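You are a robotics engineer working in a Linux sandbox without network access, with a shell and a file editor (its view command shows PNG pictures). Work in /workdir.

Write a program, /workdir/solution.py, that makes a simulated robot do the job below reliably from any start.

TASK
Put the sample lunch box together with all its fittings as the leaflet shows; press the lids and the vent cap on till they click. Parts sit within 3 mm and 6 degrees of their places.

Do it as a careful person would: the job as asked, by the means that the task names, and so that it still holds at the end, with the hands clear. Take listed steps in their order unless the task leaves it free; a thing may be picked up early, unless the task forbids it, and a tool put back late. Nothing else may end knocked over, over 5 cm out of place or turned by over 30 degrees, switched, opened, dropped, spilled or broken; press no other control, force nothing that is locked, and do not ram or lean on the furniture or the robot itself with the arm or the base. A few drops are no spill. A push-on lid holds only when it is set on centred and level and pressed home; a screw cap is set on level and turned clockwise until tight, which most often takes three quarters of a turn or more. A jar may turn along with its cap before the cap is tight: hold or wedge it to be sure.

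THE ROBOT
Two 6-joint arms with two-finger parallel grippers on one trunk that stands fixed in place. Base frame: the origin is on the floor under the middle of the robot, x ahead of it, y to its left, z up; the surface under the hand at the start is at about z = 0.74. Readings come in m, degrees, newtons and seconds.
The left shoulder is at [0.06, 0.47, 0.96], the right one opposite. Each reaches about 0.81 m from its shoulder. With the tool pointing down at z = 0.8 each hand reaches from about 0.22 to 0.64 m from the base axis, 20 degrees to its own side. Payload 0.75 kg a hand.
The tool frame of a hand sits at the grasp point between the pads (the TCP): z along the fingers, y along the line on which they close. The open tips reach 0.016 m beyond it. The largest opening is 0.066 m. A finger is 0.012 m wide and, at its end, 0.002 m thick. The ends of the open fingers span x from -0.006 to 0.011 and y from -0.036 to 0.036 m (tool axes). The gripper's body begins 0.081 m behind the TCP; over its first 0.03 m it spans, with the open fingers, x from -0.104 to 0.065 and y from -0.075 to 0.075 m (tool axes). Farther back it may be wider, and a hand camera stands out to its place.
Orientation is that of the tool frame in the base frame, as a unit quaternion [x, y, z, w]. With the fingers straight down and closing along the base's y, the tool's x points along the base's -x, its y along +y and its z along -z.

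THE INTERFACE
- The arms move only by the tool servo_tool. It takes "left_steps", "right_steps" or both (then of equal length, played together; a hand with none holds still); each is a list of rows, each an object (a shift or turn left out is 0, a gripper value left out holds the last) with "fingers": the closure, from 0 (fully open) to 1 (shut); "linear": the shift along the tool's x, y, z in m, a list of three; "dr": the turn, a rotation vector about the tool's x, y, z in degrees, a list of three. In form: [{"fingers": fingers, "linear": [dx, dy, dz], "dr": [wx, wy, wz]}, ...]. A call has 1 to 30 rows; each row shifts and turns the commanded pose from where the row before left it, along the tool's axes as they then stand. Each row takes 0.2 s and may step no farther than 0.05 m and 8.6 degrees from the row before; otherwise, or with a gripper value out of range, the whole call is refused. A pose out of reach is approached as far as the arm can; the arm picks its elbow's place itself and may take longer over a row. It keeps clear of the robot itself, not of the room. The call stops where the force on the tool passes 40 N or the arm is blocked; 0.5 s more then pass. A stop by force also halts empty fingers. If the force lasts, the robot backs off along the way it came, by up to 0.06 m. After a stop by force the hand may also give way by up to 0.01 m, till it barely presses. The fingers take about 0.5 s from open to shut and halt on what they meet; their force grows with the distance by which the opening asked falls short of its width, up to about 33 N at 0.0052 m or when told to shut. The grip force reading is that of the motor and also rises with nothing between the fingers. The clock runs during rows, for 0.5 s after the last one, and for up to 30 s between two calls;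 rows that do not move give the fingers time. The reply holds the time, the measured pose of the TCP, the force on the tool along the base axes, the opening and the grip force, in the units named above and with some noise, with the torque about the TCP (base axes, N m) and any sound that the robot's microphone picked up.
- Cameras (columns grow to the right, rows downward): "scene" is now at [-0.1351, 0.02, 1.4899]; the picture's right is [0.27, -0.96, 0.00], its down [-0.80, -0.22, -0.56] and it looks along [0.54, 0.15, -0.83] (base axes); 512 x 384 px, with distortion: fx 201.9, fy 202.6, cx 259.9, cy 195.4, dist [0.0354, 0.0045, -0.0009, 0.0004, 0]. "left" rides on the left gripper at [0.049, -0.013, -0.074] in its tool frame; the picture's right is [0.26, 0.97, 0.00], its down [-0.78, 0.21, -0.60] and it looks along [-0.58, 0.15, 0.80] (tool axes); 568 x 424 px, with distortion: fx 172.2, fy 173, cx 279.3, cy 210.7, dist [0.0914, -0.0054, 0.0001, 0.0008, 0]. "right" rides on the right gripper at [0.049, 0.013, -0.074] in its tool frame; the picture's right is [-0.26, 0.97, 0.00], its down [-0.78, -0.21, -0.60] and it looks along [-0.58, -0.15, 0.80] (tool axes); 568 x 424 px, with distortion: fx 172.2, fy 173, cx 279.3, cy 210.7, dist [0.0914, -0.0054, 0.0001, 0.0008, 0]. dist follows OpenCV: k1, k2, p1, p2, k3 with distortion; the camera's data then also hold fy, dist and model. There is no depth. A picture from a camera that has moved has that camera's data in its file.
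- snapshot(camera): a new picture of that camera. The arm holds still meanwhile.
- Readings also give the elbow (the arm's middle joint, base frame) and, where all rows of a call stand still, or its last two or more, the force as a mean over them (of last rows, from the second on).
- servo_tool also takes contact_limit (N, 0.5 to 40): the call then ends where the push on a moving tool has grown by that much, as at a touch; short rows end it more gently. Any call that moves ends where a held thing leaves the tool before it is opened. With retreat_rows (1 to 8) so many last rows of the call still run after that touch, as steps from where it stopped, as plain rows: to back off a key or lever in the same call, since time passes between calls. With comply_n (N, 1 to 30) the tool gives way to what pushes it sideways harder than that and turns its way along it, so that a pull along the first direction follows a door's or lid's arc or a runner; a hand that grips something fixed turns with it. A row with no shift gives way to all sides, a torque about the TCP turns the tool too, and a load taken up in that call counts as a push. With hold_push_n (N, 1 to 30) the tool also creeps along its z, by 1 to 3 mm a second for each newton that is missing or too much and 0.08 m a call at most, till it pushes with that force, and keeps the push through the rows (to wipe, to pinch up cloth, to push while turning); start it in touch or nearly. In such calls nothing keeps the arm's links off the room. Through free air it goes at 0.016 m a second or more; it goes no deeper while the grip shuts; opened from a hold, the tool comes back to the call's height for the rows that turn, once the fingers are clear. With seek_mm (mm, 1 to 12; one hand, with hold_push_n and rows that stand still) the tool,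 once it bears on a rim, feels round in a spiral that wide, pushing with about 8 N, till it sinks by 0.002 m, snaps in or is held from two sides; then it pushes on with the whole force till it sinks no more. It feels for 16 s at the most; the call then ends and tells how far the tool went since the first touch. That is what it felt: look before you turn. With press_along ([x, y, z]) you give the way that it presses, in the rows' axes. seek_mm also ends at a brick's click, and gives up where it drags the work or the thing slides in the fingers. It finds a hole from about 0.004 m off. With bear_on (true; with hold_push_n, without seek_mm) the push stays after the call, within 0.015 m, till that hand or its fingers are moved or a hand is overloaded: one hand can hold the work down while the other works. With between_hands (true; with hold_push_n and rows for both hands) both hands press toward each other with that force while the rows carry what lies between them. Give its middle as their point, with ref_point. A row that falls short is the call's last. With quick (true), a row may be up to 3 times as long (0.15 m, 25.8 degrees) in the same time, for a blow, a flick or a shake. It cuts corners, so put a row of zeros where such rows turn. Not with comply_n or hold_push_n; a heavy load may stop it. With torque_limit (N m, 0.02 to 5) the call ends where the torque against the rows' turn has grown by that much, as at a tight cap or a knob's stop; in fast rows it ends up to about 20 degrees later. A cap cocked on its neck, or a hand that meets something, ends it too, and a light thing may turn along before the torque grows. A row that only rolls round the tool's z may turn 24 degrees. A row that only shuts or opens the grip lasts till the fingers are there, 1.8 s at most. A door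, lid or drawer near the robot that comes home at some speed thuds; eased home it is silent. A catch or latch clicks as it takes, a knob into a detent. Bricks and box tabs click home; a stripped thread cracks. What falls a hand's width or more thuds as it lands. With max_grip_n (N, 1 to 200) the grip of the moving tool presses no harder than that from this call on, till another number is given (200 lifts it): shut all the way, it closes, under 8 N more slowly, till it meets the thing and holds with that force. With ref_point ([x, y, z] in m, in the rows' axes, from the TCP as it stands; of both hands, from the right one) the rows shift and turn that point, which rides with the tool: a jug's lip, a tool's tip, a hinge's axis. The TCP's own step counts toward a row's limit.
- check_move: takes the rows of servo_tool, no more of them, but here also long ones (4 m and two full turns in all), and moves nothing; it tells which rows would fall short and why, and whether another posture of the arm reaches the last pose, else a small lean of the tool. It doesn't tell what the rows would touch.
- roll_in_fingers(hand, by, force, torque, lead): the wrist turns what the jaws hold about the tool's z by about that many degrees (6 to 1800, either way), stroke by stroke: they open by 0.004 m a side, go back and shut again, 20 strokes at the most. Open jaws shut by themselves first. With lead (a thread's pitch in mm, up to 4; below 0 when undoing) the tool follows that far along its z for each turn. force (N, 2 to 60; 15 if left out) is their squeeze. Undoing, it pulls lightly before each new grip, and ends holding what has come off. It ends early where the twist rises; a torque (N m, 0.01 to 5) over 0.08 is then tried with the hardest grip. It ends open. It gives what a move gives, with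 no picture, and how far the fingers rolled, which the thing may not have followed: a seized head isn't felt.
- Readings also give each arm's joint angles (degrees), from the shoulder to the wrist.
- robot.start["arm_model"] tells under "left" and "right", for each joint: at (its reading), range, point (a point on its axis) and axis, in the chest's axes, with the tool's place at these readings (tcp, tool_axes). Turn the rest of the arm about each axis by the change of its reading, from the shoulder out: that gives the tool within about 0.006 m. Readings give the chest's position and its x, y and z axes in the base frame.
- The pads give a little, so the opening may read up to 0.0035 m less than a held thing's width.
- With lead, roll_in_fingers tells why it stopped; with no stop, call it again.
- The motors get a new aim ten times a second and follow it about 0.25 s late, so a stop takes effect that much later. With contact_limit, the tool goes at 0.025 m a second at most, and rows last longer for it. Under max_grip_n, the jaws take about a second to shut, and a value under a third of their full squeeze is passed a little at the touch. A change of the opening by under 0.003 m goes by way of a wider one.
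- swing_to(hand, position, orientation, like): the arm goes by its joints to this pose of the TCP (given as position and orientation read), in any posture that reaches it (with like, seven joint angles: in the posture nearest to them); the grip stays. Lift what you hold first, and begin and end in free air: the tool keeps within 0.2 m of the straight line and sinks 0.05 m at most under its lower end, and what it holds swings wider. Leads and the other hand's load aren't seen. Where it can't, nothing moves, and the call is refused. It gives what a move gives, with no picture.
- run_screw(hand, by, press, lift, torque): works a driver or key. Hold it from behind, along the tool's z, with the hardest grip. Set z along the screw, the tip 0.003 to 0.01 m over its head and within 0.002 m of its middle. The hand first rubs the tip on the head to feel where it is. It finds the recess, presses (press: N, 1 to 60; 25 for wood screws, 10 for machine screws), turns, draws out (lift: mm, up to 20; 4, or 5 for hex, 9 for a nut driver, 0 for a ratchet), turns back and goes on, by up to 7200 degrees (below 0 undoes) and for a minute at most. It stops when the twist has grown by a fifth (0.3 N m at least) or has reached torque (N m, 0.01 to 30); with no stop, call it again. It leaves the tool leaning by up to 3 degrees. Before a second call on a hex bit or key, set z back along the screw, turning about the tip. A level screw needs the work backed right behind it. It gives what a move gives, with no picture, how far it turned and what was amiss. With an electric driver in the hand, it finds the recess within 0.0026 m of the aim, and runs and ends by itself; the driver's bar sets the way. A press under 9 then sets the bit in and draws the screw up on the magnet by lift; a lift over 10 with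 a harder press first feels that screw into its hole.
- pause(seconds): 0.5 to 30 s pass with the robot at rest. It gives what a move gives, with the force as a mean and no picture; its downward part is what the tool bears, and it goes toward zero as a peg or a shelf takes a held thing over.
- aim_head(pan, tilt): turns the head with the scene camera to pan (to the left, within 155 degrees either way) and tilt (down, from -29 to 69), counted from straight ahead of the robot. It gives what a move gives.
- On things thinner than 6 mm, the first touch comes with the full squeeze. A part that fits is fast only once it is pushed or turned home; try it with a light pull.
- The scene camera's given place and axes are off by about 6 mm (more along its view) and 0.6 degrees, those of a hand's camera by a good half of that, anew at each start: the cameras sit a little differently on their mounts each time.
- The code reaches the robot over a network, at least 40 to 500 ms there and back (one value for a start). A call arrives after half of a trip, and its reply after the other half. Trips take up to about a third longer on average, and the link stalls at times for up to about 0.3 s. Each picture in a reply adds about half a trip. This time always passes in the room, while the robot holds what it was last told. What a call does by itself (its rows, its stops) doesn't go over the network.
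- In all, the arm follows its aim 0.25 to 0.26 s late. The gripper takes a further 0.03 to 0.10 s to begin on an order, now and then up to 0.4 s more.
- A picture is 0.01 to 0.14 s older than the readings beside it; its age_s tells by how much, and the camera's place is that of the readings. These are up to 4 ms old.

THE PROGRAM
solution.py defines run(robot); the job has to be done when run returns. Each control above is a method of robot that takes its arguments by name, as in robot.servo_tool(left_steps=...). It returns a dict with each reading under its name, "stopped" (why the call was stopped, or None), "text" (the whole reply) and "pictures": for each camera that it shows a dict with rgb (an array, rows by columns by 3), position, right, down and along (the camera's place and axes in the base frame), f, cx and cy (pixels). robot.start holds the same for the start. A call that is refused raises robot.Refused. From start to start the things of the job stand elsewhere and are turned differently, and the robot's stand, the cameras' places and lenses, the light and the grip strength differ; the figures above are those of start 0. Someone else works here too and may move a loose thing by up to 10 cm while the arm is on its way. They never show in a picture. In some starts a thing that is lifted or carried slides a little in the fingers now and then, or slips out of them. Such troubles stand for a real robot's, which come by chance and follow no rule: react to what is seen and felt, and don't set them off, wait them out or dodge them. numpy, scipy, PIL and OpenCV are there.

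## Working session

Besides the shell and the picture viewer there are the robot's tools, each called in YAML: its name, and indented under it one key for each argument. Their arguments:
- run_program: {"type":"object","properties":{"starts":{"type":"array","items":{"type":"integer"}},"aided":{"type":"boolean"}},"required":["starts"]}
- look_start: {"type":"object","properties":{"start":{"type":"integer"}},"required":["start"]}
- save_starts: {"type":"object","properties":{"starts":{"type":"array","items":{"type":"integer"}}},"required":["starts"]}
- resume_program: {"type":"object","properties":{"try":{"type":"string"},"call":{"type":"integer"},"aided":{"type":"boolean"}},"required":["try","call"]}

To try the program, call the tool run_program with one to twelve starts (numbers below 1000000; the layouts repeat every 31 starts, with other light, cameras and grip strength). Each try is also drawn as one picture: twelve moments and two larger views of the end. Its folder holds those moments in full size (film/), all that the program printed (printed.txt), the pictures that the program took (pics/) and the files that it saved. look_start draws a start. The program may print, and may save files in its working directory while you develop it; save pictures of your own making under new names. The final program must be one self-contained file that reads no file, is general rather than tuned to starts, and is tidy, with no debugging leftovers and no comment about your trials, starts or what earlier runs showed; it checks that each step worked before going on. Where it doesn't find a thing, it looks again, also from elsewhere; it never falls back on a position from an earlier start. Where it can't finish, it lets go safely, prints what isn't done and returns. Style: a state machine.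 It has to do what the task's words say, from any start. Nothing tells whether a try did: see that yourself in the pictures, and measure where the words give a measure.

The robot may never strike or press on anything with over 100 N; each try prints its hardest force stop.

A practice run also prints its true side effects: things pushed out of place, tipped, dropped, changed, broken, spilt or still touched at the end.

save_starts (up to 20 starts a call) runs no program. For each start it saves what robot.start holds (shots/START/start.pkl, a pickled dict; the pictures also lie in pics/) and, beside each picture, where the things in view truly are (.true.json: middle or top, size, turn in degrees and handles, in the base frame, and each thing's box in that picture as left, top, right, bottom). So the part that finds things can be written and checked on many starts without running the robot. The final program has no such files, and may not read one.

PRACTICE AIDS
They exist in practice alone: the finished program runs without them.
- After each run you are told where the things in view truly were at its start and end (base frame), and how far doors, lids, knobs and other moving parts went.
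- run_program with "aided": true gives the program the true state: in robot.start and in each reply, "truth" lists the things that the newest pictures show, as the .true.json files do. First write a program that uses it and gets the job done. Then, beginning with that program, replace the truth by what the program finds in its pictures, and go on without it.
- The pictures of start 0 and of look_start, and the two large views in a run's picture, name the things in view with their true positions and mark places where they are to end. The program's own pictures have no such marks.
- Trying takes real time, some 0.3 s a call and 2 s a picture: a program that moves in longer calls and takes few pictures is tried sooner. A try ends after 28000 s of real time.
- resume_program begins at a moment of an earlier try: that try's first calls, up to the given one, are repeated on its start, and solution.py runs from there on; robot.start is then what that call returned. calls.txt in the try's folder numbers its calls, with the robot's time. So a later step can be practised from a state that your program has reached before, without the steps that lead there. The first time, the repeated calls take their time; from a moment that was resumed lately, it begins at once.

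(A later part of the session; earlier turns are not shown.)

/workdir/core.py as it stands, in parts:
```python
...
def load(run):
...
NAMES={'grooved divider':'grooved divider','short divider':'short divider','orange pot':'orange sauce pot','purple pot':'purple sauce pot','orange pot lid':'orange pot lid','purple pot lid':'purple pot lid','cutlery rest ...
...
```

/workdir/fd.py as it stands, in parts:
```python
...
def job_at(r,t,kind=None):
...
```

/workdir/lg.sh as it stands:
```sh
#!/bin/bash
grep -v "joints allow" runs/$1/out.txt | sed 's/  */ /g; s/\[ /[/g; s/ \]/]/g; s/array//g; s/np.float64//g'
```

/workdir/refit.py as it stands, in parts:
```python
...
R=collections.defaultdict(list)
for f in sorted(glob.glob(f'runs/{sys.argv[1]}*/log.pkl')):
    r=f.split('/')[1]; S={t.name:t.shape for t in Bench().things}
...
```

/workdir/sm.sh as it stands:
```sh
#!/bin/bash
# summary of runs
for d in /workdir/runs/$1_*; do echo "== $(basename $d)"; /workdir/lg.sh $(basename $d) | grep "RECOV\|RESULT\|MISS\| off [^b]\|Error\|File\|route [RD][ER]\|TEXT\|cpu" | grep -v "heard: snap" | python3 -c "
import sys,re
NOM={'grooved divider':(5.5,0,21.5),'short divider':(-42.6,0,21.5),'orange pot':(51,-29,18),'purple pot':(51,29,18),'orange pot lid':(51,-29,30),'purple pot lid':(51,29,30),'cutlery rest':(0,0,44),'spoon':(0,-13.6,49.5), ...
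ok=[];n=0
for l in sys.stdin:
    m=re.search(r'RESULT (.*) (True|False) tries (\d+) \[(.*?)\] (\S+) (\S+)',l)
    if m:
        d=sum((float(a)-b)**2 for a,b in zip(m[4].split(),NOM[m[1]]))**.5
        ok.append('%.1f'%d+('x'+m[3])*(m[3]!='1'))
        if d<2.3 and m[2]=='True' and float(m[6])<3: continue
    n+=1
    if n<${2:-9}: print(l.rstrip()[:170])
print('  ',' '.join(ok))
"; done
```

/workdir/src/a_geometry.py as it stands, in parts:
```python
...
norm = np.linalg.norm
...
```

run_program:
  starts: [25,20,30,62,63,64,65,66,67,68,69,70]
  aided: true

```text
start 25: the program ran to its end; ended at 814 s after 477 calls; force stops 0; side effects: none; picture: runs/026_start25/film.png
truly, at the start (base frame, m): sample lunch box middle [0.48, 0.01, 0.771], turned -90.0 degrees; grooved divider middle [0.366, 0.198, 0.762], turned 78.0 degrees; short divider middle [0.325, 0.207, 0.762], turned -102.0 degrees; orange sauce pot middle [0.315, -0.117, 0.754], turned -17.0 degrees; purple sauce pot middle [0.355, -0.223, 0.754], turned -31.0 degrees; cutlery rest middle [0.55, 0.268, 0.744], turned 43.0 degrees; thick spoon middle [0.313, 0.015, 0.746], turned -103.0 degrees; thick fork middle [0.377, 0.005, 0.746], turned -96.0 degrees; orange pot lid middle [0.504, -0.152, 0.746], turned -31.0 degrees; purple pot lid middle [0.601, -0.163, 0.746], turned 49.0 degrees; lunch box lid middle [0.62, 0.01, 0.757], turned -90.0 degrees; vent cap middle [0.413, -0.209, 0.748], turned -137.0 degrees; divider holder middle [0.347, 0.202, 0.748], turned -102.0 degrees; two numeral middle [0.385, -0.317, 0.78], turned -90.0 degrees; seven numeral middle [0.385, -0.373, 0.78], turned -90.0 degrees; yuan sign middle [0.465, -0.317, 0.78], turned -90.0 degrees
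truly, at the end (base frame, m): sample lunch box middle [0.465, 0.021, 0.771], turned -89.0 degrees; grooved divider middle [0.465, 0.015, 0.761], turned 1.0 degrees; cutlery rest middle [0.465, 0.021, 0.783], turned -89.0 degrees; thick spoon middle [0.453, 0.021, 0.789], turned -89.0 degrees; thick fork middle [0.477, 0.021, 0.789], turned -89.0 degrees; orange pot lid middle [0.437, -0.03, 0.77], turned -29.0 degrees; purple pot lid middle [0.495, -0.03, 0.77], turned -10.0 degrees; lunch box lid middle [0.465, 0.021, 0.813], turned -89.0 degrees; vent cap middle [0.465, 0.021, 0.83], turned 154.0 degrees; seven numeral middle [0.385, -0.373, 0.78], turned -90.0 degrees; numeral rail middle [0.35, -0.56, 0.758], turned -90.0 degrees; two numeral middle [0.385, -0.317, 0.78], turned -90.0 degrees; nine numeral middle [0.465, -0.373, 0.78], turned -90.0 degrees; yellow pane middle [0.531, 0.555, 0.811], turned -90.0 degrees; lantern roof middle [0.405, 0.61, 0.775], turned -90.0 degrees; yuan sign middle [0.465, -0.317, 0.78], turned -90.0 degrees
The lunch box is put together.

start 20: the program ran to its end; ended at 927 s after 488 calls; force stops 0; side effects: none; picture: runs/026_start20/film.png
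truly, at the start (base frame, m): sample lunch box middle [0.468, 0.041, 0.771], turned -87.0 degrees; grooved divider middle [0.449, 0.29, 0.744], turned 116.0 degrees; short divider middle [0.314, 0.263, 0.762], turned -87.0 degrees; orange sauce pot middle [0.671, -0.188, 0.754], turned 66.0 degrees; purple sauce pot middle [0.421, -0.19, 0.754], turned 48.0 degrees; cutlery rest middle [0.596, 0.284, 0.744], turned -37.0 degrees; thick spoon middle [0.301, 0.019, 0.746], turned -114.0 degrees; thick fork middle [0.373, 0.06, 0.746], turned -90.0 degrees; orange pot lid middle [0.456, -0.11, 0.746], turned 57.0 degrees; purple pot lid middle [0.31, -0.199, 0.746], turned 23.0 degrees; lunch box lid middle [0.631, 0.082, 0.757], turned -95.0 degrees; vent cap middle [0.621, -0.129, 0.748], turned -31.0 degrees; two numeral middle [0.385, -0.267, 0.78], turned -90.0 degrees; seven numeral middle [0.385, -0.323, 0.78], turned -90.0 degrees; yuan sign middle [0.465, -0.267, 0.78], turned -90.0 degrees; nine numeral middle [0.465, -0.323, 0.78], turned -90.0 degrees
truly, at the end (base frame, m): sample lunch box middle [0.471, 0.045, 0.771], turned -86.0 degrees; grooved divider middle [0.471, 0.04, 0.761], turned 4.0 degrees; orange sauce pot middle [0.446, -0.008, 0.758], turned 154.0 degrees; cutlery rest middle [0.471, 0.044, 0.783], turned -86.0 degrees; thick spoon middle [0.457, 0.042, 0.789], turned -86.0 degrees; thick fork middle [0.485, 0.044, 0.789], turned -86.0 degrees; orange pot lid middle [0.446, -0.008, 0.77], turned 15.0 degrees; purple pot lid middle [0.504, -0.003, 0.77], turned 157.0 degrees; lunch box lid middle [0.471, 0.045, 0.813], turned -86.0 degrees; vent cap middle [0.471, 0.045, 0.83], turned 40.0 degrees; numeral rail middle [0.35, -0.51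, 0.758], turned -90.0 degrees; seven numeral middle [0.385, -0.323, 0.78], turned -90.0 degrees; price stand base middle [0.475, -0.51, 0.751], turned -90.0 degrees; nine numeral middle [0.465, -0.323, 0.78], turned -90.0 degrees; yellow pane middle [0.532, 0.605, 0.811], turned -90.0 degrees; two numeral middle [0.385, -0.267, 0.78], turned -90.0 degrees
The lunch box is put together.

start 30: the program ran to its end; ended at 732 s after 425 calls; force stops 0; side effects: none; picture: runs/026_start30/film.png
truly, at the start (base frame, m): sample lunch box middle [0.43, 0.06, 0.771], turned -90.0 degrees; grooved divider middle [0.323, 0.227, 0.762], turned 86.0 degrees; short divider middle [0.281, 0.23, 0.762], turned -94.0 degrees; orange sauce pot middle [0.432, -0.1, 0.754], turned -78.0 degrees; purple sauce pot middle [0.288, -0.153, 0.754], turned 21.0 degrees; cutlery rest middle [0.489, 0.273, 0.744], turned 160.0 degrees; thick spoon middle [0.262, 0.032, 0.746], turned -86.0 degrees; thick fork middle [0.324, 0.004, 0.746], turned -77.0 degrees; orange pot lid middle [0.532, -0.172, 0.746], turned 151.0 degrees; purple pot lid middle [0.455, -0.172, 0.746], turned -178.0 degrees; lunch box lid middle [0.588, -0.02, 0.757], turned -94.0 degrees; vent cap middle [0.375, -0.182, 0.748], turned -85.0 degrees; two numeral middle [0.335, -0.267, 0.78], turned -90.0 degrees; yuan sign middle [0.415, -0.267, 0.78], turned -90.0 degrees; seven numeral middle [0.335, -0.323, 0.78], turned -90.0 degrees; nine numeral middle [0.415, -0.323, 0.78], turned -90.0 degrees
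truly, at the end (base frame, m): sample lunch box middle [0.427, 0.058, 0.771], turned -90.0 degrees; grooved divider middle [0.427, 0.052, 0.761], turned 0.0 degrees; cutlery rest middle [0.426, 0.059, 0.783], turned -90.0 degrees; thick spoon middle [0.412, 0.059, 0.789], turned -90.0 degrees; thick fork middle [0.44, 0.059, 0.789], turned -90.0 degrees; orange pot lid middle [0.398, 0.008, 0.77], turned 125.0 degrees; purple pot lid middle [0.456, 0.008, 0.77], turned -149.0 degrees; lunch box lid middle [0.427, 0.058, 0.813], turned -90.0 degrees; vent cap middle [0.427, 0.058, 0.83], turned 63.0 degrees; numeral rail middle [0.3, -0.51, 0.758], turned -90.0 degrees; seven numeral middle [0.335, -0.323, 0.78], turned -90.0 degrees; yellow pane middle [0.481, 0.605, 0.811], turned -90.0 degrees; price stand base middle [0.425, -0.51, 0.751], turned -90.0 degrees; nine numeral middle [0.415, -0.323, 0.78], turned -90.0 degrees; yellow pane middle [0.523, 0.605, 0.811], turned -90.0 degrees; two numeral middle [0.335, -0.267, 0.78], turned -90.0 degrees
The lunch box is put together.

start 62: the program ran to its end; ended at 932 s after 465 calls; force stops 0; side effects: none; picture: runs/026_start62/film.png
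truly, at the start (base frame, m): sample lunch box middle [0.48, 0.01, 0.771], turned -90.0 degrees; grooved divider middle [0.363, 0.112, 0.745], turned -169.0 degrees; short divider middle [0.37, 0.205, 0.762], turned -72.0 degrees; orange sauce pot middle [0.347, -0.156, 0.754], turned 173.0 degrees; purple sauce pot middle [0.566, -0.194, 0.754], turned 156.0 degrees; cutlery rest middle [0.593, 0.223, 0.744], turned 9.0 degrees; thick spoon middle [0.303, -0.044, 0.746], turned -94.0 degrees; thick fork middle [0.366, 0.025, 0.746], turned -93.0 degrees; orange pot lid middle [0.411, -0.241, 0.746], turned 74.0 degrees; purple pot lid middle [0.42, -0.149, 0.746], turned 71.0 degrees; lunch box lid middle [0.62, 0.01, 0.757], turned -90.0 degrees; vent cap middle [0.509, -0.168, 0.748], turned -142.0 degrees; two numeral middle [0.385, -0.317, 0.78], turned -90.0 degrees; yuan sign middle [0.465, -0.317, 0.78], turned -90.0 degrees; seven numeral middle [0.385, -0.373, 0.78], turned -90.0 degrees; nine numeral middle [0.465, -0.373, 0.78], turned -90.0 degrees
truly, at the end (base frame, m): sample lunch box middle [0.479, 0.01, 0.771], turned -90.0 degrees; grooved divider middle [0.479, 0.005, 0.761], turned 0.0 degrees; orange sauce pot middle [0.45, -0.04, 0.758], turned -5.0 degrees; cutlery rest middle [0.479, 0.011, 0.783], turned -89.0 degrees; thick spoon middle [0.464, 0.01, 0.789], turned -90.0 degrees; thick fork middle [0.492, 0.011, 0.789], turned -90.0 degrees; orange pot lid middle [0.45, -0.04, 0.77], turned 165.0 degrees; purple pot lid middle [0.508, -0.04, 0.77], turned -68.0 degrees; lunch box lid middle [0.479, 0.01, 0.813], turned -89.0 degrees; vent cap middle [0.479, 0.01, 0.83], turned -171.0 degrees; seven numeral middle [0.385, -0.373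, 0.78], turned -90.0 degrees; numeral rail middle [0.35, -0.56, 0.758], turned -90.0 degrees; nine numeral middle [0.465, -0.373, 0.78], turned -90.0 degrees; two numeral middle [0.385, -0.317, 0.78], turned -90.0 degrees; yellow pane middle [0.532, 0.555, 0.811], turned -90.0 degrees; lantern roof middle [0.405, 0.61, 0.775], turned -90.0 degrees
The lunch box is put together.

start 63: the program ran to its end; ended at 880 s after 512 calls; force stops 0; side effects: none; picture: runs/026_start63/film.png
truly, at the start (base frame, m): sample lunch box middle [0.48, 0.11, 0.771], turned -90.0 degrees; grooved divider middle [0.444, 0.304, 0.744], turned 44.0 degrees; short divider middle [0.308, 0.286, 0.762], turned -90.0 degrees; orange sauce pot middle [0.371, -0.021, 0.754], turned 108.0 degrees; purple sauce pot middle [0.319, -0.165, 0.754], turned 63.0 degrees; cutlery rest middle [0.612, 0.315, 0.744], turned 127.0 degrees; thick spoon middle [0.335, 0.124, 0.746], turned 90.0 degrees; thick fork middle [0.572, -0.125, 0.746], turned 25.0 degrees; orange pot lid middle [0.407, -0.09, 0.746], turned -29.0 degrees; purple pot lid middle [0.538, -0.032, 0.746], turned 105.0 degrees; lunch box lid middle [0.62, 0.11, 0.757], turned -90.0 degrees; vent cap middle [0.462, -0.026, 0.748], turned -77.0 degrees; two numeral middle [0.385, -0.217, 0.78], turned -90.0 degrees; divider holder middle [0.33, 0.286, 0.748], turned -90.0 degrees; seven numeral middle [0.385, -0.273, 0.78], turned -90.0 degrees; yuan sign middle [0.465, -0.217, 0.78], turned -90.0 degrees
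truly, at the end (base frame, m): sample lunch box middle [0.483, 0.108, 0.771], turned -88.0 degrees; grooved divider middle [0.484, 0.102, 0.761], turned 2.0 degrees; cutlery rest middle [0.483, 0.107, 0.783], turned 91.0 degrees; thick spoon middle [0.47, 0.107, 0.789], turned -88.0 degrees; thick fork middle [0.497, 0.107, 0.789], turned -88.0 degrees; orange pot lid middle [0.455, 0.056, 0.77], turned -98.0 degrees; purple pot lid middle [0.514, 0.057, 0.77], turned 137.0 degrees; lunch box lid middle [0.483, 0.108, 0.813], turned -88.0 degrees; vent cap middle [0.483, 0.108, 0.83], turned -115.0 degrees; numeral rail middle [0.35, -0.46, 0.758], turned -90.0 degrees; price stand base middle [0.475, -0.46, 0.751], turned -90.0 degrees; seven numeral middle [0.385, -0.273, 0.78], turned -90.0 degrees; divider holder middle [0.33, 0.286, 0.748], turned -90.0 degrees; nine numeral middle [0.465, -0.273, 0.78], turned -90.0 degrees; yellow pane middle [0.532, 0.655, 0.811], turned -90.0 degrees; two numeral middle [0.385, -0.217, 0.78], turned -90.0 degrees
The lunch box is put together.

start 64: the program ran to its end; ended at 796 s after 468 calls; force stops 0; side effects: none; picture: runs/026_start64/film.png
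truly, at the start (base frame, m): sample lunch box middle [0.472, -0.015, 0.771], turned -86.0 degrees; grooved divider middle [0.283, 0.183, 0.744], turned -91.0 degrees; short divider middle [0.349, 0.204, 0.762], turned -97.0 degrees; orange sauce pot middle [0.315, -0.155, 0.754], turned 72.0 degrees; purple sauce pot middle [0.614, -0.159, 0.754], turned 45.0 degrees; cutlery rest middle [0.483, 0.251, 0.744], turned -97.0 degrees; thick spoon middle [0.432, -0.175, 0.746], turned -153.0 degrees; thick fork middle [0.374, 0.011, 0.746], turned -90.0 degrees; orange pot lid middle [0.315, 0.071, 0.746], turned 30.0 degrees; purple pot lid middle [0.291, -0.237, 0.746], turned 159.0 degrees; lunch box lid middle [0.62, 0.01, 0.757], turned -90.0 degrees; vent cap middle [0.32, -0.098, 0.748], turned 103.0 degrees; two numeral middle [0.385, -0.317, 0.78], turned -90.0 degrees; seven numeral middle [0.385, -0.373, 0.78], turned -90.0 degrees; yuan sign middle [0.465, -0.317, 0.78], turned -90.0 degrees; divider holder middle [0.37, 0.201, 0.748], turned -97.0 degrees
truly, at the end (base frame, m): sample lunch box middle [0.47, -0.015, 0.771], turned -85.0 degrees; grooved divider middle [0.47, -0.021, 0.761], turned 5.0 degrees; orange sauce pot middle [0.445, -0.068, 0.758], turned -95.0 degrees; cutlery rest middle [0.47, -0.016, 0.783], turned 95.0 degrees; thick spoon middle [0.457, -0.016, 0.789], turned -85.0 degrees; thick fork middle [0.483, -0.014, 0.789], turned -85.0 degrees; orange pot lid middle [0.445, -0.068, 0.77], turned -34.0 degrees; purple pot lid middle [0.503, -0.063, 0.77], turned -7.0 degrees; lunch box lid middle [0.47, -0.015, 0.813], turned -85.0 degrees; vent cap middle [0.47, -0.015, 0.83], turned -1.0 degrees; seven numeral middle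 [0.385, -0.373, 0.78], turned -90.0 degrees; numeral rail middle [0.35, -0.56, 0.758], turned -90.0 degrees; yellow pane middle [0.532, 0.555, 0.811], turned -90.0 degrees; nine numeral middle [0.465, -0.373, 0.78], turned -90.0 degrees; two numeral middle [0.385, -0.317, 0.78], turned -90.0 degrees; lantern roof middle [0.405, 0.61, 0.775], turned -90.0 degrees
The lunch box is put together.

start 65: the program ran to its end; ended at 739 s after 431 calls; force stops 0; side effects: none; picture: runs/026_start65/film.png
truly, at the start (base frame, m): sample lunch box middle [0.43, 0.06, 0.771], turned -90.0 degrees; grooved divider middle [0.388, 0.222, 0.744], turned 171.0 degrees; short divider middle [0.256, 0.275, 0.762], turned -89.0 degrees; orange sauce pot middle [0.349, -0.088, 0.754], turned -151.0 degrees; purple sauce pot middle [0.425, -0.086, 0.754], turned 115.0 degrees; cutlery rest middle [0.565, 0.291, 0.744], turned 95.0 degrees; thick spoon middle [0.407, -0.171, 0.746], turned -13.0 degrees; thick fork middle [0.304, 0.074, 0.746], turned -109.0 degrees; orange pot lid middle [0.268, -0.192, 0.746], turned 141.0 degrees; purple pot lid middle [0.542, -0.082, 0.746], turned -23.0 degrees; lunch box lid middle [0.57, 0.06, 0.757], turned -90.0 degrees; vent cap middle [0.572, -0.149, 0.748], turned -131.0 degrees; two numeral middle [0.335, -0.267, 0.78], turned -90.0 degrees; yuan sign middle [0.415, -0.267, 0.78], turned -90.0 degrees; seven numeral middle [0.335, -0.323, 0.78], turned -90.0 degrees; nine numeral middle [0.415, -0.323, 0.78], turned -90.0 degrees
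truly, at the end (base frame, m): sample lunch box middle [0.428, 0.065, 0.771], turned -89.0 degrees; grooved divider middle [0.428, 0.059, 0.761], turned 1.0 degrees; orange sauce pot middle [0.4, 0.014, 0.758], turned 169.0 degrees; cutlery rest middle [0.428, 0.064, 0.783], turned 91.0 degrees; thick spoon middle [0.414, 0.065, 0.789], turned -90.0 degrees; thick fork middle [0.442, 0.063, 0.789], turned -90.0 degrees; orange pot lid middle [0.4, 0.014, 0.77], turned -29.0 degrees; purple pot lid middle [0.458, 0.013, 0.77], turned -90.0 degrees; lunch box lid middle [0.428, 0.065, 0.813], turned -89.0 degrees; vent cap middle [0.428, 0.065, 0.83], turned -64.0 degrees; numeral rail middle [0.3, -0.51, 0.758], turned -90.0 degrees; seven numeral middle [0.335, -0.323, 0.78], turned -90.0 degrees; yellow pane middle [0.481, 0.605, 0.811], turned -90.0 degrees; price stand base middle [0.425, -0.51, 0.751], turned -90.0 degrees; nine numeral middle [0.415, -0.323, 0.78], turned -90.0 degrees; yellow pane middle [0.523, 0.605, 0.811], turned -90.0 degrees
The lunch box is put together.

start 66: the program ran to its end; ended at 1328 s after 608 calls; force stops 0; side effects: none; picture: runs/026_start66/film.png
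truly, at the start (base frame, m): sample lunch box middle [0.521, 0.064, 0.771], turned -95.0 degrees; grooved divider middle [0.368, 0.284, 0.748], turned -89.0 degrees; short divider middle [0.434, 0.253, 0.762], turned -61.0 degrees; orange sauce pot middle [0.418, -0.079, 0.754], turned -70.0 degrees; purple sauce pot middle [0.348, -0.076, 0.754], turned -2.0 degrees; cutlery rest middle [0.637, 0.321, 0.744], turned -64.0 degrees; thick spoon middle [0.363, 0.072, 0.746], turned -81.0 degrees; thick fork middle [0.417, 0.038, 0.746], turned -93.0 degrees; orange pot lid middle [0.598, -0.124, 0.746], turned -133.0 degrees; purple pot lid middle [0.419, -0.193, 0.746], turned 80.0 degrees; lunch box lid middle [0.67, 0.06, 0.757], turned -90.0 degrees; vent cap middle [0.485, -0.086, 0.748], turned 18.0 degrees; two numeral middle [0.435, -0.267, 0.78], turned -90.0 degrees; seven numeral middle [0.435, -0.323, 0.78], turned -90.0 degrees; divider holder middle [0.453, 0.263, 0.748], turned -61.0 degrees; yuan sign middle [0.515, -0.267, 0.78], turned -90.0 degrees
truly, at the end (base frame, m): sample lunch box middle [0.503, 0.068, 0.771], turned -98.0 degrees; grooved divider middle [0.503, 0.062, 0.761], turned -8.0 degrees; orange sauce pot middle [0.467, 0.022, 0.758], turned 41.0 degrees; cutlery rest middle [0.504, 0.068, 0.783], turned -98.0 degrees; thick spoon middle [0.491, 0.07, 0.789], turned -98.0 degrees; thick fork middle [0.417, 0.038, 0.746], turned -93.0 degrees; orange pot lid middle [0.467, 0.022, 0.77], turned -22.0 degrees; purple pot lid middle [0.525, 0.012, 0.77], turned 153.0 degrees; lunch box lid middle [0.67, 0.06, 0.757], turned -90.0 degrees; vent cap middle [0.485, -0.086, 0.748], turned 18.0 degrees; numeral rail middle [0.4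, -0.51, 0.758], turned -90.0 degrees; seven numeral middle [0.435, -0.323, 0.78], turned -90.0 degrees; two numeral middle [0.435, -0.267, 0.78], turned -90.0 degrees; price stand base middle [0.525, -0.51, 0.751], turned -90.0 degrees; nine numeral middle [0.515, -0.323, 0.78], turned -90.0 degrees; lantern roof middle [0.455, 0.66, 0.775], turned -90.0 degrees
Not fitted: fork, box lid, vent cap, as the fork is out of reach.

start 67: the program ran to its end; ended at 699 s after 421 calls; force stops 0; side effects: none; picture: runs/026_start67/film.png
truly, at the start (base frame, m): sample lunch box middle [0.476, -0.032, 0.771], turned -90.0 degrees; grooved divider middle [0.522, 0.133, 0.744], turned -38.0 degrees; short divider middle [0.321, 0.167, 0.762], turned -99.0 degrees; orange sauce pot middle [0.333, -0.183, 0.754], turned 81.0 degrees; purple sauce pot middle [0.316, -0.323, 0.754], turned 36.0 degrees; cutlery rest middle [0.6, 0.243, 0.744], turned 174.0 degrees; thick spoon middle [0.332, -0.018, 0.746], turned -90.0 degrees; thick fork middle [0.378, -0.059, 0.746], turned -96.0 degrees; orange pot lid middle [0.51, -0.188, 0.746], turned -165.0 degrees; purple pot lid middle [0.413, -0.185, 0.746], turned -7.0 degrees; lunch box lid middle [0.638, -0.119, 0.757], turned -87.0 degrees; vent cap middle [0.368, -0.237, 0.748], turned -156.0 degrees; two numeral middle [0.385, -0.367, 0.78], turned -90.0 degrees; seven numeral middle [0.385, -0.423, 0.78], turned -90.0 degrees; yuan sign middle [0.465, -0.367, 0.78], turned -90.0 degrees; divider holder middle [0.343, 0.164, 0.748], turned -99.0 degrees
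truly, at the end (base frame, m): sample lunch box middle [0.469, -0.043, 0.771], turned -87.0 degrees; grooved divider middle [0.47, -0.049, 0.761], turned 3.0 degrees; cutlery rest middle [0.469, -0.043, 0.783], turned 93.0 degrees; thick spoon middle [0.456, -0.044, 0.789], turned -87.0 degrees; thick fork middle [0.483, -0.042, 0.789], turned -87.0 degrees; orange pot lid middle [0.443, -0.095, 0.77], turned -22.0 degrees; purple pot lid middle [0.501, -0.093, 0.77], turned 116.0 degrees; lunch box lid middle [0.469, -0.043, 0.813], turned -87.0 degrees; vent cap middle [0.469, -0.043, 0.83], turned 169.0 degrees; seven numeral middle [0.385, -0.423, 0.78], turned -90.0 degrees; two numeral middle [0.385, -0.367, 0.78], turned -90.0 degrees; nine numeral middle [0.465, -0.423, 0.78], turned -90.0 degrees; lantern roof middle [0.405, 0.56, 0.775], turned -90.0 degrees; yellow pane middle [0.531, 0.505, 0.811], turned -90.0 degrees; yuan sign middle [0.465, -0.367, 0.78], turned -90.0 degrees; red pane middle [0.528, 0.585, 0.811], turned -90.0 degrees
The lunch box is put together.

start 68: the program ran to its end; ended at 869 s after 454 calls; force stops 0; side effects: none; picture: runs/026_start68/film.png
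truly, at the start (base frame, m): sample lunch box middle [0.418, 0.033, 0.771], turned -88.0 degrees; grooved divider middle [0.222, 0.18, 0.744], turned -83.0 degrees; short divider middle [0.288, 0.25, 0.762], turned -90.0 degrees; orange sauce pot middle [0.336, -0.142, 0.754], turned -75.0 degrees; purple sauce pot middle [0.501, -0.17, 0.754], turned 141.0 degrees; cutlery rest middle [0.526, 0.29, 0.744], turned 122.0 degrees; thick spoon middle [0.273, 0.06, 0.746], turned -90.0 degrees; thick fork middle [0.315, -0.03, 0.746], turned -86.0 degrees; orange pot lid middle [0.536, -0.071, 0.746], turned 2.0 degrees; purple pot lid middle [0.249, -0.062, 0.746], turned 6.0 degrees; lunch box lid middle [0.566, 0.084, 0.757], turned -90.0 degrees; vent cap middle [0.277, -0.143, 0.748], turned 74.0 degrees; divider holder middle [0.31, 0.25, 0.748], turned -90.0 degrees; two numeral middle [0.335, -0.267, 0.78], turned -90.0 degrees; yuan sign middle [0.415, -0.267, 0.78], turned -90.0 degrees; seven numeral middle [0.335, -0.323, 0.78], turned -90.0 degrees
truly, at the end (base frame, m): sample lunch box middle [0.422, 0.031, 0.771], turned -89.0 degrees; grooved divider middle [0.422, 0.026, 0.761], turned 1.0 degrees; orange sauce pot middle [0.394, -0.02, 0.758], turned 107.0 degrees; cutlery rest middle [0.422, 0.031, 0.783], turned 91.0 degrees; thick spoon middle [0.408, 0.031, 0.789], turned -89.0 degrees; thick fork middle [0.436, 0.031, 0.789], turned -89.0 degrees; orange pot lid middle [0.394, -0.02, 0.77], turned -18.0 degrees; purple pot lid middle [0.452, -0.018, 0.77], turned 177.0 degrees; lunch box lid middle [0.422, 0.031, 0.813], turned -89.0 degrees; vent cap middle [0.422, 0.031, 0.83], turned -15.0 degrees; numeral rail middle [0.3, -0.51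, 0.758], turned -90.0 degrees; seven numeral middle [0.335, -0.323, 0.78], turned -90.0 degrees; yellow pane middle [0.481, 0.605, 0.811], turned -90.0 degrees; price stand base middle [0.425, -0.51, 0.751], turned -90.0 degrees; nine numeral middle [0.415, -0.323, 0.78], turned -90.0 degrees; two numeral middle [0.335, -0.267, 0.78], turned -90.0 degrees
The lunch box is put together.

start 69: the program ran to its end; ended at 1023 s after 553 calls; force stops 1, the hardest at 40 N; side effects: none; picture: runs/026_start69/film.png
truly, at the start (base frame, m): sample lunch box middle [0.469, 0.026, 0.771], turned -89.0 degrees; grooved divider middle [0.515, 0.278, 0.744], turned 98.0 degrees; short divider middle [0.308, 0.17, 0.762], turned -86.0 degrees; orange sauce pot middle [0.341, -0.212, 0.754], turned -143.0 degrees; purple sauce pot middle [0.509, -0.228, 0.754], turned -121.0 degrees; cutlery rest middle [0.615, 0.255, 0.744], turned -81.0 degrees; thick spoon middle [0.303, -0.014, 0.746], turned 114.0 degrees; thick fork middle [0.373, 0.01, 0.746], turned -90.0 degrees; orange pot lid middle [0.425, -0.15, 0.746], turned 67.0 degrees; purple pot lid middle [0.562, -0.143, 0.746], turned -152.0 degrees; lunch box lid middle [0.62, 0.01, 0.757], turned -90.0 degrees; vent cap middle [0.654, -0.135, 0.748], turned 19.0 degrees; two numeral middle [0.385, -0.317, 0.78], turned -90.0 degrees; yuan sign middle [0.465, -0.317, 0.78], turned -90.0 degrees; seven numeral middle [0.385, -0.373, 0.78], turned -90.0 degrees; nine numeral middle [0.465, -0.373, 0.78], turned -90.0 degrees
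truly, at the end (base frame, m): sample lunch box middle [0.473, 0.033, 0.771], turned -88.0 degrees; grooved divider middle [0.473, 0.027, 0.761], turned 2.0 degrees; orange sauce pot middle [0.445, -0.019, 0.758], turned 128.0 degrees; cutlery rest middle [0.473, 0.033, 0.783], turned -88.0 degrees; thick spoon middle [0.46, 0.032, 0.789], turned -88.0 degrees; thick fork middle [0.486, 0.033, 0.789], turned -88.0 degrees; orange pot lid middle [0.445, -0.019, 0.77], turned 57.0 degrees; purple pot lid middle [0.504, -0.017, 0.77], turned 130.0 degrees; lunch box lid middle [0.473, 0.033, 0.813], turned -88.0 degrees; vent cap middle [0.473, 0.033, 0.83], turned 21.0 degrees; seven numeral middle [0.385, -0.373, 0.78], turned -90.0 degrees; numeral rail middle [0.35, -0.56, 0.758], turned -90.0 degrees; two numeral middle [0.385, -0.317, 0.78], turned -90.0 degrees; nine numeral middle [0.465, -0.373, 0.78], turned -90.0 degrees; yellow pane middle [0.532, 0.555, 0.811], turned -90.0 degrees; lantern roof middle [0.405, 0.61, 0.775], turned -90.0 degrees
The lunch box is put together.

start 70: the program ran to its end; ended at 944 s after 484 calls; force stops 0; side effects: none; picture: runs/026_start70/film.png
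truly, at the start (base frame, m): sample lunch box middle [0.419, -0.008, 0.771], turned -91.0 degrees; grooved divider middle [0.303, 0.25, 0.744], turned 96.0 degrees; short divider middle [0.351, 0.193, 0.762], turned -90.0 degrees; orange sauce pot middle [0.272, -0.102, 0.754], turned 156.0 degrees; purple sauce pot middle [0.383, -0.173, 0.754], turned -152.0 degrees; cutlery rest middle [0.565, 0.231, 0.744], turned 174.0 degrees; thick spoon middle [0.251, 0.049, 0.746], turned -87.0 degrees; thick fork middle [0.319, 0.01, 0.746], turned -90.0 degrees; orange pot lid middle [0.265, -0.176, 0.746], turned -131.0 degrees; purple pot lid middle [0.537, -0.2, 0.746], turned 63.0 degrees; lunch box lid middle [0.591, -0.038, 0.757], turned -91.0 degrees; vent cap middle [0.246, -0.272, 0.748], turned 95.0 degrees; yuan sign middle [0.415, -0.317, 0.78], turned -90.0 degrees; nine numeral middle [0.415, -0.373, 0.78], turned -90.0 degrees; four numeral middle [0.495, -0.317, 0.78], turned -90.0 degrees; two numeral middle [0.335, -0.317, 0.78], turned -90.0 degrees
truly, at the end (base frame, m): sample lunch box middle [0.438, 0.01, 0.771], turned -91.0 degrees; grooved divider middle [0.438, 0.004, 0.761], turned -1.0 degrees; cutlery rest middle [0.437, 0.01, 0.783], turned 89.0 degrees; thick spoon middle [0.423, 0.009, 0.789], turned -92.0 degrees; thick fork middle [0.45, 0.009, 0.789], turned -91.0 degrees; orange pot lid middle [0.408, -0.04, 0.77], turned -103.0 degrees; purple pot lid middle [0.467, -0.041, 0.77], turned 52.0 degrees; lunch box lid middle [0.438, 0.01, 0.813], turned -91.0 degrees; vent cap middle [0.438, 0.01, 0.83], turned -5.0 degrees; seven numeral middle [0.335, -0.373, 0.78], turned -90.0 degrees; yellow pane middle [0.482, 0.555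, 0.811], turned -90.0 degrees; nine numeral middle [0.415, -0.373, 0.78], turned -90.0 degrees; two numeral middle [0.335, -0.317, 0.78], turned -90.0 degrees; numeral rail middle [0.3, -0.56, 0.758], turned -90.0 degrees; yellow pane middle [0.523, 0.555, 0.811], turned -90.0 degrees; lantern roof middle [0.355, 0.61, 0.775], turned -90.0 degrees
The lunch box is put together.
```

```bash
cd /workdir; ./sm.sh 026 7; for d in runs/026_*; do ./lg.sh $(basename $d) | grep " REL " | sed "s/^[0-9]* REL/${d##*start}/"; done
```

```text
== 026_start20
350 route RELAY right 53.90 open 46 at [0. -0. 24.2] tilt 29.89 [325. -60.]
668 RESULT spoon True tries 1 [3. -14.2 49.] 0.00 0 [43. 56.]
737 RECOVER !! the box lid is not where it was
751 route RELAY left 74.29 open 46 at [0. 0. 19.5] tilt 49.99 [520. 255.]
927 cpu 153.30
   1.0 0.8x2 0.9 1.5x2 1.0 1.0 1.7 3.1 2.1 0.4 1.0x4
== 026_start25
637 RESULT fork False tries 1 [0.3 15. 49.] 0.00 0 [43. 56.]
678 route DRAG left 60.72 open 0 at [86.2 1.4 12.9] tilt 24.00 [618.2 122.6]
814 cpu 148.70
   0.7x4 1.0 1.0 0.0 0.5x8 0.5 1.4 1.4 1.5 1.7 0.4 1.0
== 026_start30
593 RESULT fork False tries 1 [2.2 13. 49.] -1.00 0 [43. 56.]
732 cpu 126.26
   0.7 0.8 1.5 1.0 1.0 1.4x2 1.7 1.5 2.3 0.8 0.4 1.0x2
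== 026_start62
785 route DRAG left 60.76 open 0 at [86.2 1.4 12.9] tilt 24.00 [617.5 121.4]
932 cpu 152.77
   0.7 0.8 1.0 1.0 1.0x8 1.4x2 1.0 1.5 1.3 0.4 1.0
== 026_start63
184 route RELAY left 92.50 open 45 at [-40. 0. 17.5] tilt 3.13 [277.5 15.]
511 route RELAY right 50.58 open 51 at [0. 0. 9.1] tilt 24.93 [325. 0.]
674 RESULT spoon False tries 1 [-0.3 -15. 49.] 0.00 0 [43. 56.]
709 route RELAY right 52.49 open 22 at [-20. 0. 10.2] tilt 14.93 [310. 44.2]
880 cpu 165.16
   0.7 0.6 1.4 1.0 0.5 0.5 1.0 1.5 0.8 0.7 0.4 1.0
== 026_start64
126 off grooved divider [-8.9 1.6 -7.4] -179.93
126 off short divider [-11.4 2.3 0.2] -179.36
331 RECOVER !! the orange pot is not where it was
667 route RELAY left 61.27 open 51 at [0. 0. 19.5] tilt 45.13 [550. 225.]
796 cpu 154.86
   0.8 1.6x2 0.6 0.4 0.8 1.4x2 1.4 0.8 0.7 0.4 1.0
== 026_start65
739 cpu 131.40
   0.7 1.2 1.0 1.4 1.0x3 1.0x2 1.4 0.6 2.1 0.4 1.0
== 026_start66
179 RECOVER !! the grooved divider is out of reach
272 RECOVER !! the fingers don't get down to the grooved divider
300 route RELAY left 106.13 open 45 at [40. -1.9 17.5] tilt 35.85 [372.5 -180.]
508 route RELAY right 58.46 open 46 at [0. 0. 22.5] tilt 0.10 [340. -15.]
636 RECOVER !! the orange pot doesn't go into its place
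768 route RELAY right 49.76 open 51 at [-0. 0. 9.1] tilt 24.90 [355. -45.]
   0.8 1.0 1.5 0.8 0.4 1.5x2 1.4 2.3 1.5
== 026_start67
699 cpu 128.20
   1.3 0.7 0.5 0.5 0.6 0.5x2 1.0 0.6x2 0.6 0.4 1.0
== 026_start68
196 route DRAG left 192.85 open 0 at [43.5 6. 16.2] tilt 24.00 [262.5 179.7]
660 RECOVER !! the spoon lies differently
869 cpu 165.14
   0.7 0.8x2 0.2 0.8 1.3x4 0.8 1.7 0.8 2.0 0.4 1.0
== 026_start69
609 TEXT stopped in row 7 (left hand): the force on the tool passed its limit at 40 N (the readings are from after the stop); the commanded pose is now the measured one
609 RECOVER !! the left arm was halted
756 RESULT spoon False tries 1 [-2.5 -13.9 49.] 0.00 0 [43. 56.]
847 RESULT fork False tries 1 [-0.6 12. 49.] 0.00 0 [43. 56.]
876 route DRAG left 60.98 open 0 at [86.2 1.4 12.9] tilt 24.00 [624.1 125.4]
1022 cpu 166.42
   0.7 1.0 1.0x2 0.2 1.0x2 0.8 1.7 2.6 0.8 1.8 0.9 0.4 1.0x3
== 026_start70
93 RECOVER !! the box is not where it was
734 RESULT spoon False tries 1 [-1.8 -13. 49.] 0.00 0 [43. 56.]
944 cpu 158.71
   1.1 0.7 0.5 1.5 1.0x2 1.0 1.4x2 2.0 2.0 0.8 0.4 1.0
20 spoon held [0.9 -15.1] open [3. -14.2] w 22 end [3. -14.2 49.] seen [0.8 -14.2 43.4] 0.1 goal [-0.1 -13.8] rest [1. -0.1] 0.70 True
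20 fork held [0.8 12.] open [2. 13.9] w 17 end [2. 13.9 49.] seen [0.6 13.7 43.3] 0.6 goal [-0.1 13.4] rest [0. 0.] 0.58 True
25 spoon held [-0.2 -13.] open [-1.2 -13.] w 17 end [-1.2 -13. 49.] seen [-0.7 -13.1 43.2] 0.6 goal [-0.5 -13.7] rest [-0. 0.] 0.69 True
25 fork held [0.3 15.] open [0.3 15.] w 16 end [0.3 15. 49.] seen [0.4 14.6 43.2] 0.6 goal [-0.6 13.5] rest [-1. 0.] 0.72 False
25 fork held [0.2 13.] open [0.2 12.] w 22 end [0.2 12. 49.] seen [-0.1 12.3 43.] 0.2 goal [-0.6 13.5] rest [-1. 0.] 0.61 True
30 spoon held [-0.2 -14.] open [-0.3 -15.] w 16 end [-0.3 -15. 49.] seen [-0.5 -14.7 43.3] 0.7 goal [-0.8 -13.9] rest [-1. -1.] 0.58 True
30 fork held [1.2 13.] open [2.2 13.] w 17 end [2.2 13. 49.] seen [1.5 13.5 43.5] 0.4 goal [-0.8 13.3] rest [-1. -1.] 0.60 False
30 fork held [0.2 13.] open [0.2 13.] w 22 end [0.2 13. 49.] seen [-1. 13.5 43.5] 0.5 goal [-0.8 13.3] rest [-1. -1.] 0.55 True
62 spoon held [-0. -16.] open [-0. -15.] w 17 end [-0. -15. 49.] seen [-0.3 -14.3 43.5] 0.7 goal [-0.5 -13.4] rest [0. 0.] 0.68 True
62 fork held [0. 13.] open [-1. 13.] w 17 end [-1. 13. 49.] seen [-1.1 13.6 43.2] 0.1 goal [-0.5 13.8] rest [0. 0.] 0.62 True
63 spoon held [-0.2 -14.] open [-0.3 -15.] w 16 end [-0.3 -15. 49.] seen [-0.4 -15.4 43.3] 0.2 goal [-0.5 -13.8] rest [-0. -1.] 0.66 False
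63 spoon held [-0.2 -13.] open [-0.2 -13.] w 22 end [-0.2 -13. 49.] seen [-0.3 -13.2 43.3] 0.7 goal [-0.5 -13.8] rest [0. -0.] 0.69 True
63 fork held [0.2 14.] open [0.2 14.] w 16 end [0.2 14. 49.] seen [0.5 13.6 43.4] 0.5 goal [-0.5 13.4] rest [1. -0.] 0.63 True
64 spoon held [-0.1 -13.] open [-0.1 -13.] w 16 end [-0.1 -13. 49.] seen [-1.1 -12.5 43.2] 0.1 goal [-0.5 -13.4] rest [0.1 1.] 0.67 True
64 fork held [0.2 14.] open [0.2 14.] w 17 end [0.2 14. 49.] seen [-0.6 14. 43.1] 0.4 goal [-0.5 13.8] rest [0. 0.] 0.60 True
65 spoon held [0. -14.] open [-1. -14.] w 16 end [0. -14. 49.] seen [-1. -14.2 43.] 0.5 goal [-0.2 -13.7] rest [0. 0.] 0.67 True
65 fork held [2. 14.] open [2. 14.] w 22 end [2. 14. 49.] seen [-0.1 14. 43.4] 0.2 goal [-0.2 13.5] rest [1. 0.] 0.51 True
66 spoon held [-2.2 -13.4] open [-2.3 -12.4] w 16 end [-2.2 -13.4 49.] seen [-2.9 -13.6 42.9] 0.6 goal [-0.4 -13.4] rest [-0.1 1.] 0.66 False
66 spoon held [-0.3 -12.2] open [-0.3 -12.2] w 22 end [-0.3 -12.2 49.] seen [-0.6 -12.6 43.2] 0.4 goal [-0.4 -13.4] rest [-0.1 1.] 0.73 True
67 spoon held [1. -14.1] open [0.1 -13.] w 16 end [0. -14. 49.] seen [-0.7 -13.1 43.7] 0.5 goal [-0.5 -13.7] rest [0. 0.] 0.60 True
67 fork held [-0. 14.] open [-0. 14.] w 16 end [-0. 14. 49.] seen [-0.5 13.8 43.3] 0.2 goal [-0.5 13.5] rest [0. 0.] 0.64 True
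68 spoon held [0.5 -13.] open [-0.5 -14.] w 16 end [-0.5 -14. 49.] seen [-0.2 -13.6 42.9] 0.4 goal [0.2 -13.3] rest [1. 1.] 0.68 True
68 fork held [1.5 15.] open [1.3 15.] w 16 end [1.3 15. 49.] seen [0.1 14.4 43.1] 0.6 goal [0.2 13.9] rest [1. 1.] 0.61 True
69 spoon held [-2.5 -14.9] open [-2.5 -13.9] w 22 end [-2.5 -13.9 49.] seen [-2.2 -13.8 42.9] 1.0 goal [-0.6 -13.8] rest [-1. -1.] 0.70 False
69 spoon held [0.5 -14.] open [0.5 -14.] w 22 end [0.5 -14. 49.] seen [-0. -12.5 43.2] 0.3 goal [-0.6 -13.8] rest [-0. -1.] 0.65 True
69 fork held [-0.6 12.] open [-0.6 12.] w 22 end [-0.6 12. 49.] seen [-1.9 12.7 42.9] 0.2 goal [-0.6 13.4] rest [-0. -1.] 0.66 False
69 fork held [0.4 12.] open [0.5 13.] w 22 end [0.5 13. 49.] seen [-1. 12.7 43.1] 0.2 goal [-0.6 13.4] rest [-0. 0.] 0.72 True
70 spoon held [-0.8 -13.] open [-1.8 -13.] w 17 end [-1.8 -13. 49.] seen [-1.6 -12.7 43.4] 0.8 goal [-0.2 -13.4] rest [-1. -0.] 0.69 False
70 spoon held [1.2 -14.] open [1.3 -15.] w 22 end [1.3 -15. 49.] seen [-0.4 -13.8 43.7] 1.0 goal [-0.2 -13.4] rest [-1. -0.] 0.56 True
70 fork held [-0.2 13.] open [-0.2 13.] w 17 end [-0.2 13. 49.] seen [-0.5 12.6 43.4] 0.1 goal [-0.2 13.8] rest [-1. -0.] 0.60 True
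```

```bash
cd /workdir && sed -n 1,25p fd.py; ./lg.sh 026_start66 | grep "RECOV\|route\|RESULT" | cut -c1-130 | tail -22
```

```text
# fd.py run...: offline relocate on the first search after each drop/slip
from core import *
import os,re,io,zlib,multiprocessing as mp
def job_at(r,t,kind=None):
    D=pickle.load(open(f'runs/{r}/log.pkl','rb')); j=Job(types.SimpleNamespace(start=D['start'])); s=[s for s in D['snaps'] if s[1]<=t and kind in(None,s[2])][-1]
    O=[j.robot,j.bench,j.hands,*j.arms,*j.bench.things,Hold,Route,*Way]
    class U(pickle.Unpickler):
        def persistent_load(s,i): return O[i]
    a,b,c,l,d,tr=U(io.BytesIO(zlib.decompress(s[3]))).load(); j.__dict__.update(a); j.bench.__dict__.update(b)
    for x,y in [*zip(j.arms,c),*zip([a.linkage for a in j.arms],l),*zip(j.bench.things,d)]: x.__dict__.update(y)
    for t,u in zip(j.bench.things,Bench().things):
        if t is not j.bench.lid: t.lies=u.lies
    return j,s[1]
def cases(prefix):
    for f in sorted(glob.glob(f'runs/{prefix}*/out.txt')):
        r=f.split('/')[1]; on=False
        for l in open(f):
            on|=bool(re.search(r'DROP |left the tool|DRAG',l))
            m=re.search(r'find#(\d+) ([a-z ]+) \[',l)
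            if m and on: yield r,m[2],int(m[1]); on=False
def ripples(b,t,V): return [[int(100*x) for x in end_ripples(t,p,V)] for p in (t.pose,t.flipped(t.pose,X))]
def one(c):
    r,n,i=c; L=load(r); j,t0=job_at(r,L[i]['t']-.01,L[i]['tag']); E=[e for e in L[:i+1] if e['t']>t0][-8:]; t=next(t for t in j.bench.things if t.name==n); tr=L[i]['truth'][NAMES[n]]
    V=[vw(e) for e in E]; F=Finder(j.bench,V,t.middle if t.placed else Z,50 if L[i]['tag']=='inspect' else 170 if len(E)<8 else np.inf); t1=time.time(); S=F.find([t],True); c=1000*np.array(tr['centre'])
    o='%s #%d %s t%d %s '%(r[1:3]+r[9:],i,n,tr['tilt'],np.array([int(100*s.merit) for s in S][:10 if n in('spoon','fork') else 4]))
768 route RELAY right 49.76 open 51 at [-0. 0. 9.1] tilt 24.90 [355. -45.]
802 route DIRECT left 15.77 open 51 at [-0. -0. 8.6] tilt 15.00
842 RESULT orange pot lid True tries 1 [50.6 -29.2 30.] 76.00 0 [24. 36.]
842 route RELAY right 47.76 open 51 at [0. 0. 7.5] tilt 0.05 [355. -45.]
876 route DIRECT left 17.76 open 51 at [0. 0. 9.1] tilt 25.00
920 RESULT purple pot lid True tries 2 [52.4 29.6 30.] -109.00 0 [24. 36.]
920 route DIRECT left 2.32 open 66 at [0. 0. 7.1] tilt 14.96
957 RESULT cutlery rest True tries 1 [-0.1 1. 43.] 0.00 0 [39. 48.]
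957 route DIRECT left 25.98 open 22 at [-20. 0. 9.8] tilt 9.91
990 RESULT spoon False tries 1 [-2.2 -13.4 49.] 0.00 0 [43. 56.]
990 route DIRECT left 46.61 open 22 at [-50. 0. 13.9] tilt 39.78
1014 RESULT spoon True tries 1 [-0.3 -12.2 49.] 0.00 0 [43. 56.]
1014 RECOVER !! the fork is out of reach
1025 RECOVER !! the fork is out of reach
1060 RECOVER !! the fork is out of reach
1096 RECOVER !! the fork is out of reach
1132 RECOVER !! the fork is out of reach
1167 RECOVER !! the fork is out of reach
1203 RECOVER !! the fork is out of reach
1235 RECOVER !! the fork is out of reach
1264 RECOVER !! the fork is out of reach
1298 RECOVER !! the fork is out of reach
```

```bash
cd /workdir && cat > bx.py <<'E'
# how the box moves during runs
from core import *
for f in sorted(glob.glob(f'runs/{sys.argv[1]}*/log.pkl')):
    L=pickle.load(open(f,'rb'))['log']; last=None; o=[]
    for e in L:
        if NAMES['box'] in e['fresh']:
            t=e['truth'][NAMES['box']]; c=np.r_[1000*np.array(t['centre'][:2]),t['yaw']]
            if last is not None and norm(c-last)>3: o.append('%d %s %s %s'%(e['t'],e['tag'],[f['name'] for f in e['fits'] if f['name']!='box'][:1],(c-last).astype(int)))
            last=c
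    print(f.split('/')[1],'; '.join(o).replace("'",''))
E
python3 bx.py 02[56]; cat > lr.py <<'E'
from fd import *
np.set_printoptions(precision=2)
for f in sorted(glob.glob('runs/026*/log.pkl')):
    j,_=job_at(f.split('/')[1],9999)
    print(f.split('/')[1][9:],*[' '.join('%4d'%x for x in 100*a.learned.ravel())+' |' for a in j.arms])
E
python3 lr.py
```

```text
025_start17 
025_start18 453 check [grooved divider] [ 4 -1  0]
025_start19 
025_start20 424 check [orange pot] [-1 -3  0]; 471 check [purple pot] [1 3 0]; 611 lower [purple pot lid] [2 3 1]
025_start21 
025_start22 
025_start24 480 check [orange pot] [-1 -3  0]; 599 check [orange pot lid] [-1 -3  0]
025_start25 64 calibrate [] [ 2 49  0]
025_start27 330 check [orange pot] [ 0 -3 -1]; 441 check [purple pot lid] [-1 -3  0]
025_start28 396 check [orange pot lid] [-1 -3  1]
025_start29 381 check [purple pot] [-1  3  0]; 419 check [orange pot lid] [-2 -4  1]
025_start30 
026_start20 895 lower [vent cap] [1 3 0]
026_start25 219 lower [grooved divider] [-3  0 -1]; 226 lower [grooved divider] [-1  3  0]; 233 lower [grooved divider] [-4  8  0]; 238 lower [grooved divider] [-1  7  0]; 332 check [orange pot] [-2 -4  1]; 440 check [orange pot lid] [-2 -3  1]; 540 check [cutlery rest] [-3 -1  0]
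026_start30 323 check [orange pot] [-2 -4  1]
026_start62 
026_start63 
026_start64 
026_start65 
026_start66 589 lower [orange pot] [-3  0 -1]; 627 lower [orange pot] [-3  1 -1]
026_start67 415 check [orange pot lid] [-7 -6  3]
026_start68 
026_start69 618 lay_down [cutlery rest] [-3  4  0]
026_start70 72 calibrate [] [21 22  0]; 581 check [orange pot lid] [-3 -3  0]
20  -10    6   -2    3   -9    7   14    6    2    9    7  -11 |    0    0  -11  -12  -22  -10   -3    2   20   11   13   -7 |
25   -3    1  -11  -14  -18   13    2    8    9   -1    7   13 |    0   -6    5  -23   -8  -10    2   11    6    4   10    0 |
30   -7    0   -5  -17  -21    3    7    0   17   10    6    4 |   -7   -4  -12    1   -8   -9   17    7    8   16    1    2 |
62   -2    7   -7  -10  -14   21    4    9    0   -3   14    5 |   -9    8  -19   -6    3    6   13   10    8    5   30   -8 |
63  -11   15  -12   -1  -14    9    0    7    8  -14   18    4 |    5    3  -17  -27    0    1    4    1    7   -7   15   15 |
64   -5    2    3   -2   -4    6    6   12    7    9    3    5 |   -6    4   -6   -9  -25  -12    0    3   12    8   13   -7 |
65   -6   -4   14  -12   -7  -23    0    8   14   21    3   16 |    0   -4    4  -13  -17   -8   -2    8   14   -8    7   -9 |
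66   -5    9  -16   13   -7    0    2   10   -1   -2   15   -4 |    2   -8    7  -11  -28   -2   11    0   16    5    4    2 |
67   -5   -8    0    4  -16   18   10    4   12   10   13   12 |    0   27   -1  -11  -25    1   -6   -6   10    2   12   -9 |
68    1    5   -6    0  -19    2    3    3   12    3    8    9 |    2    0    0    5  -17    7   -3    0   11    9    9  -14 |
69   -7    6  -17   -3   -1   10   14   16    8    9   11   16 |    6    4  -17   -9    3  -11   10   10    7   27   19   -4 |
70  -12   -9   -1    5   -4    8    9    6   11   13   -1   -3 |  -15   -1    3  -24  -16  -15   16    8   14    9    0   -4 |
```

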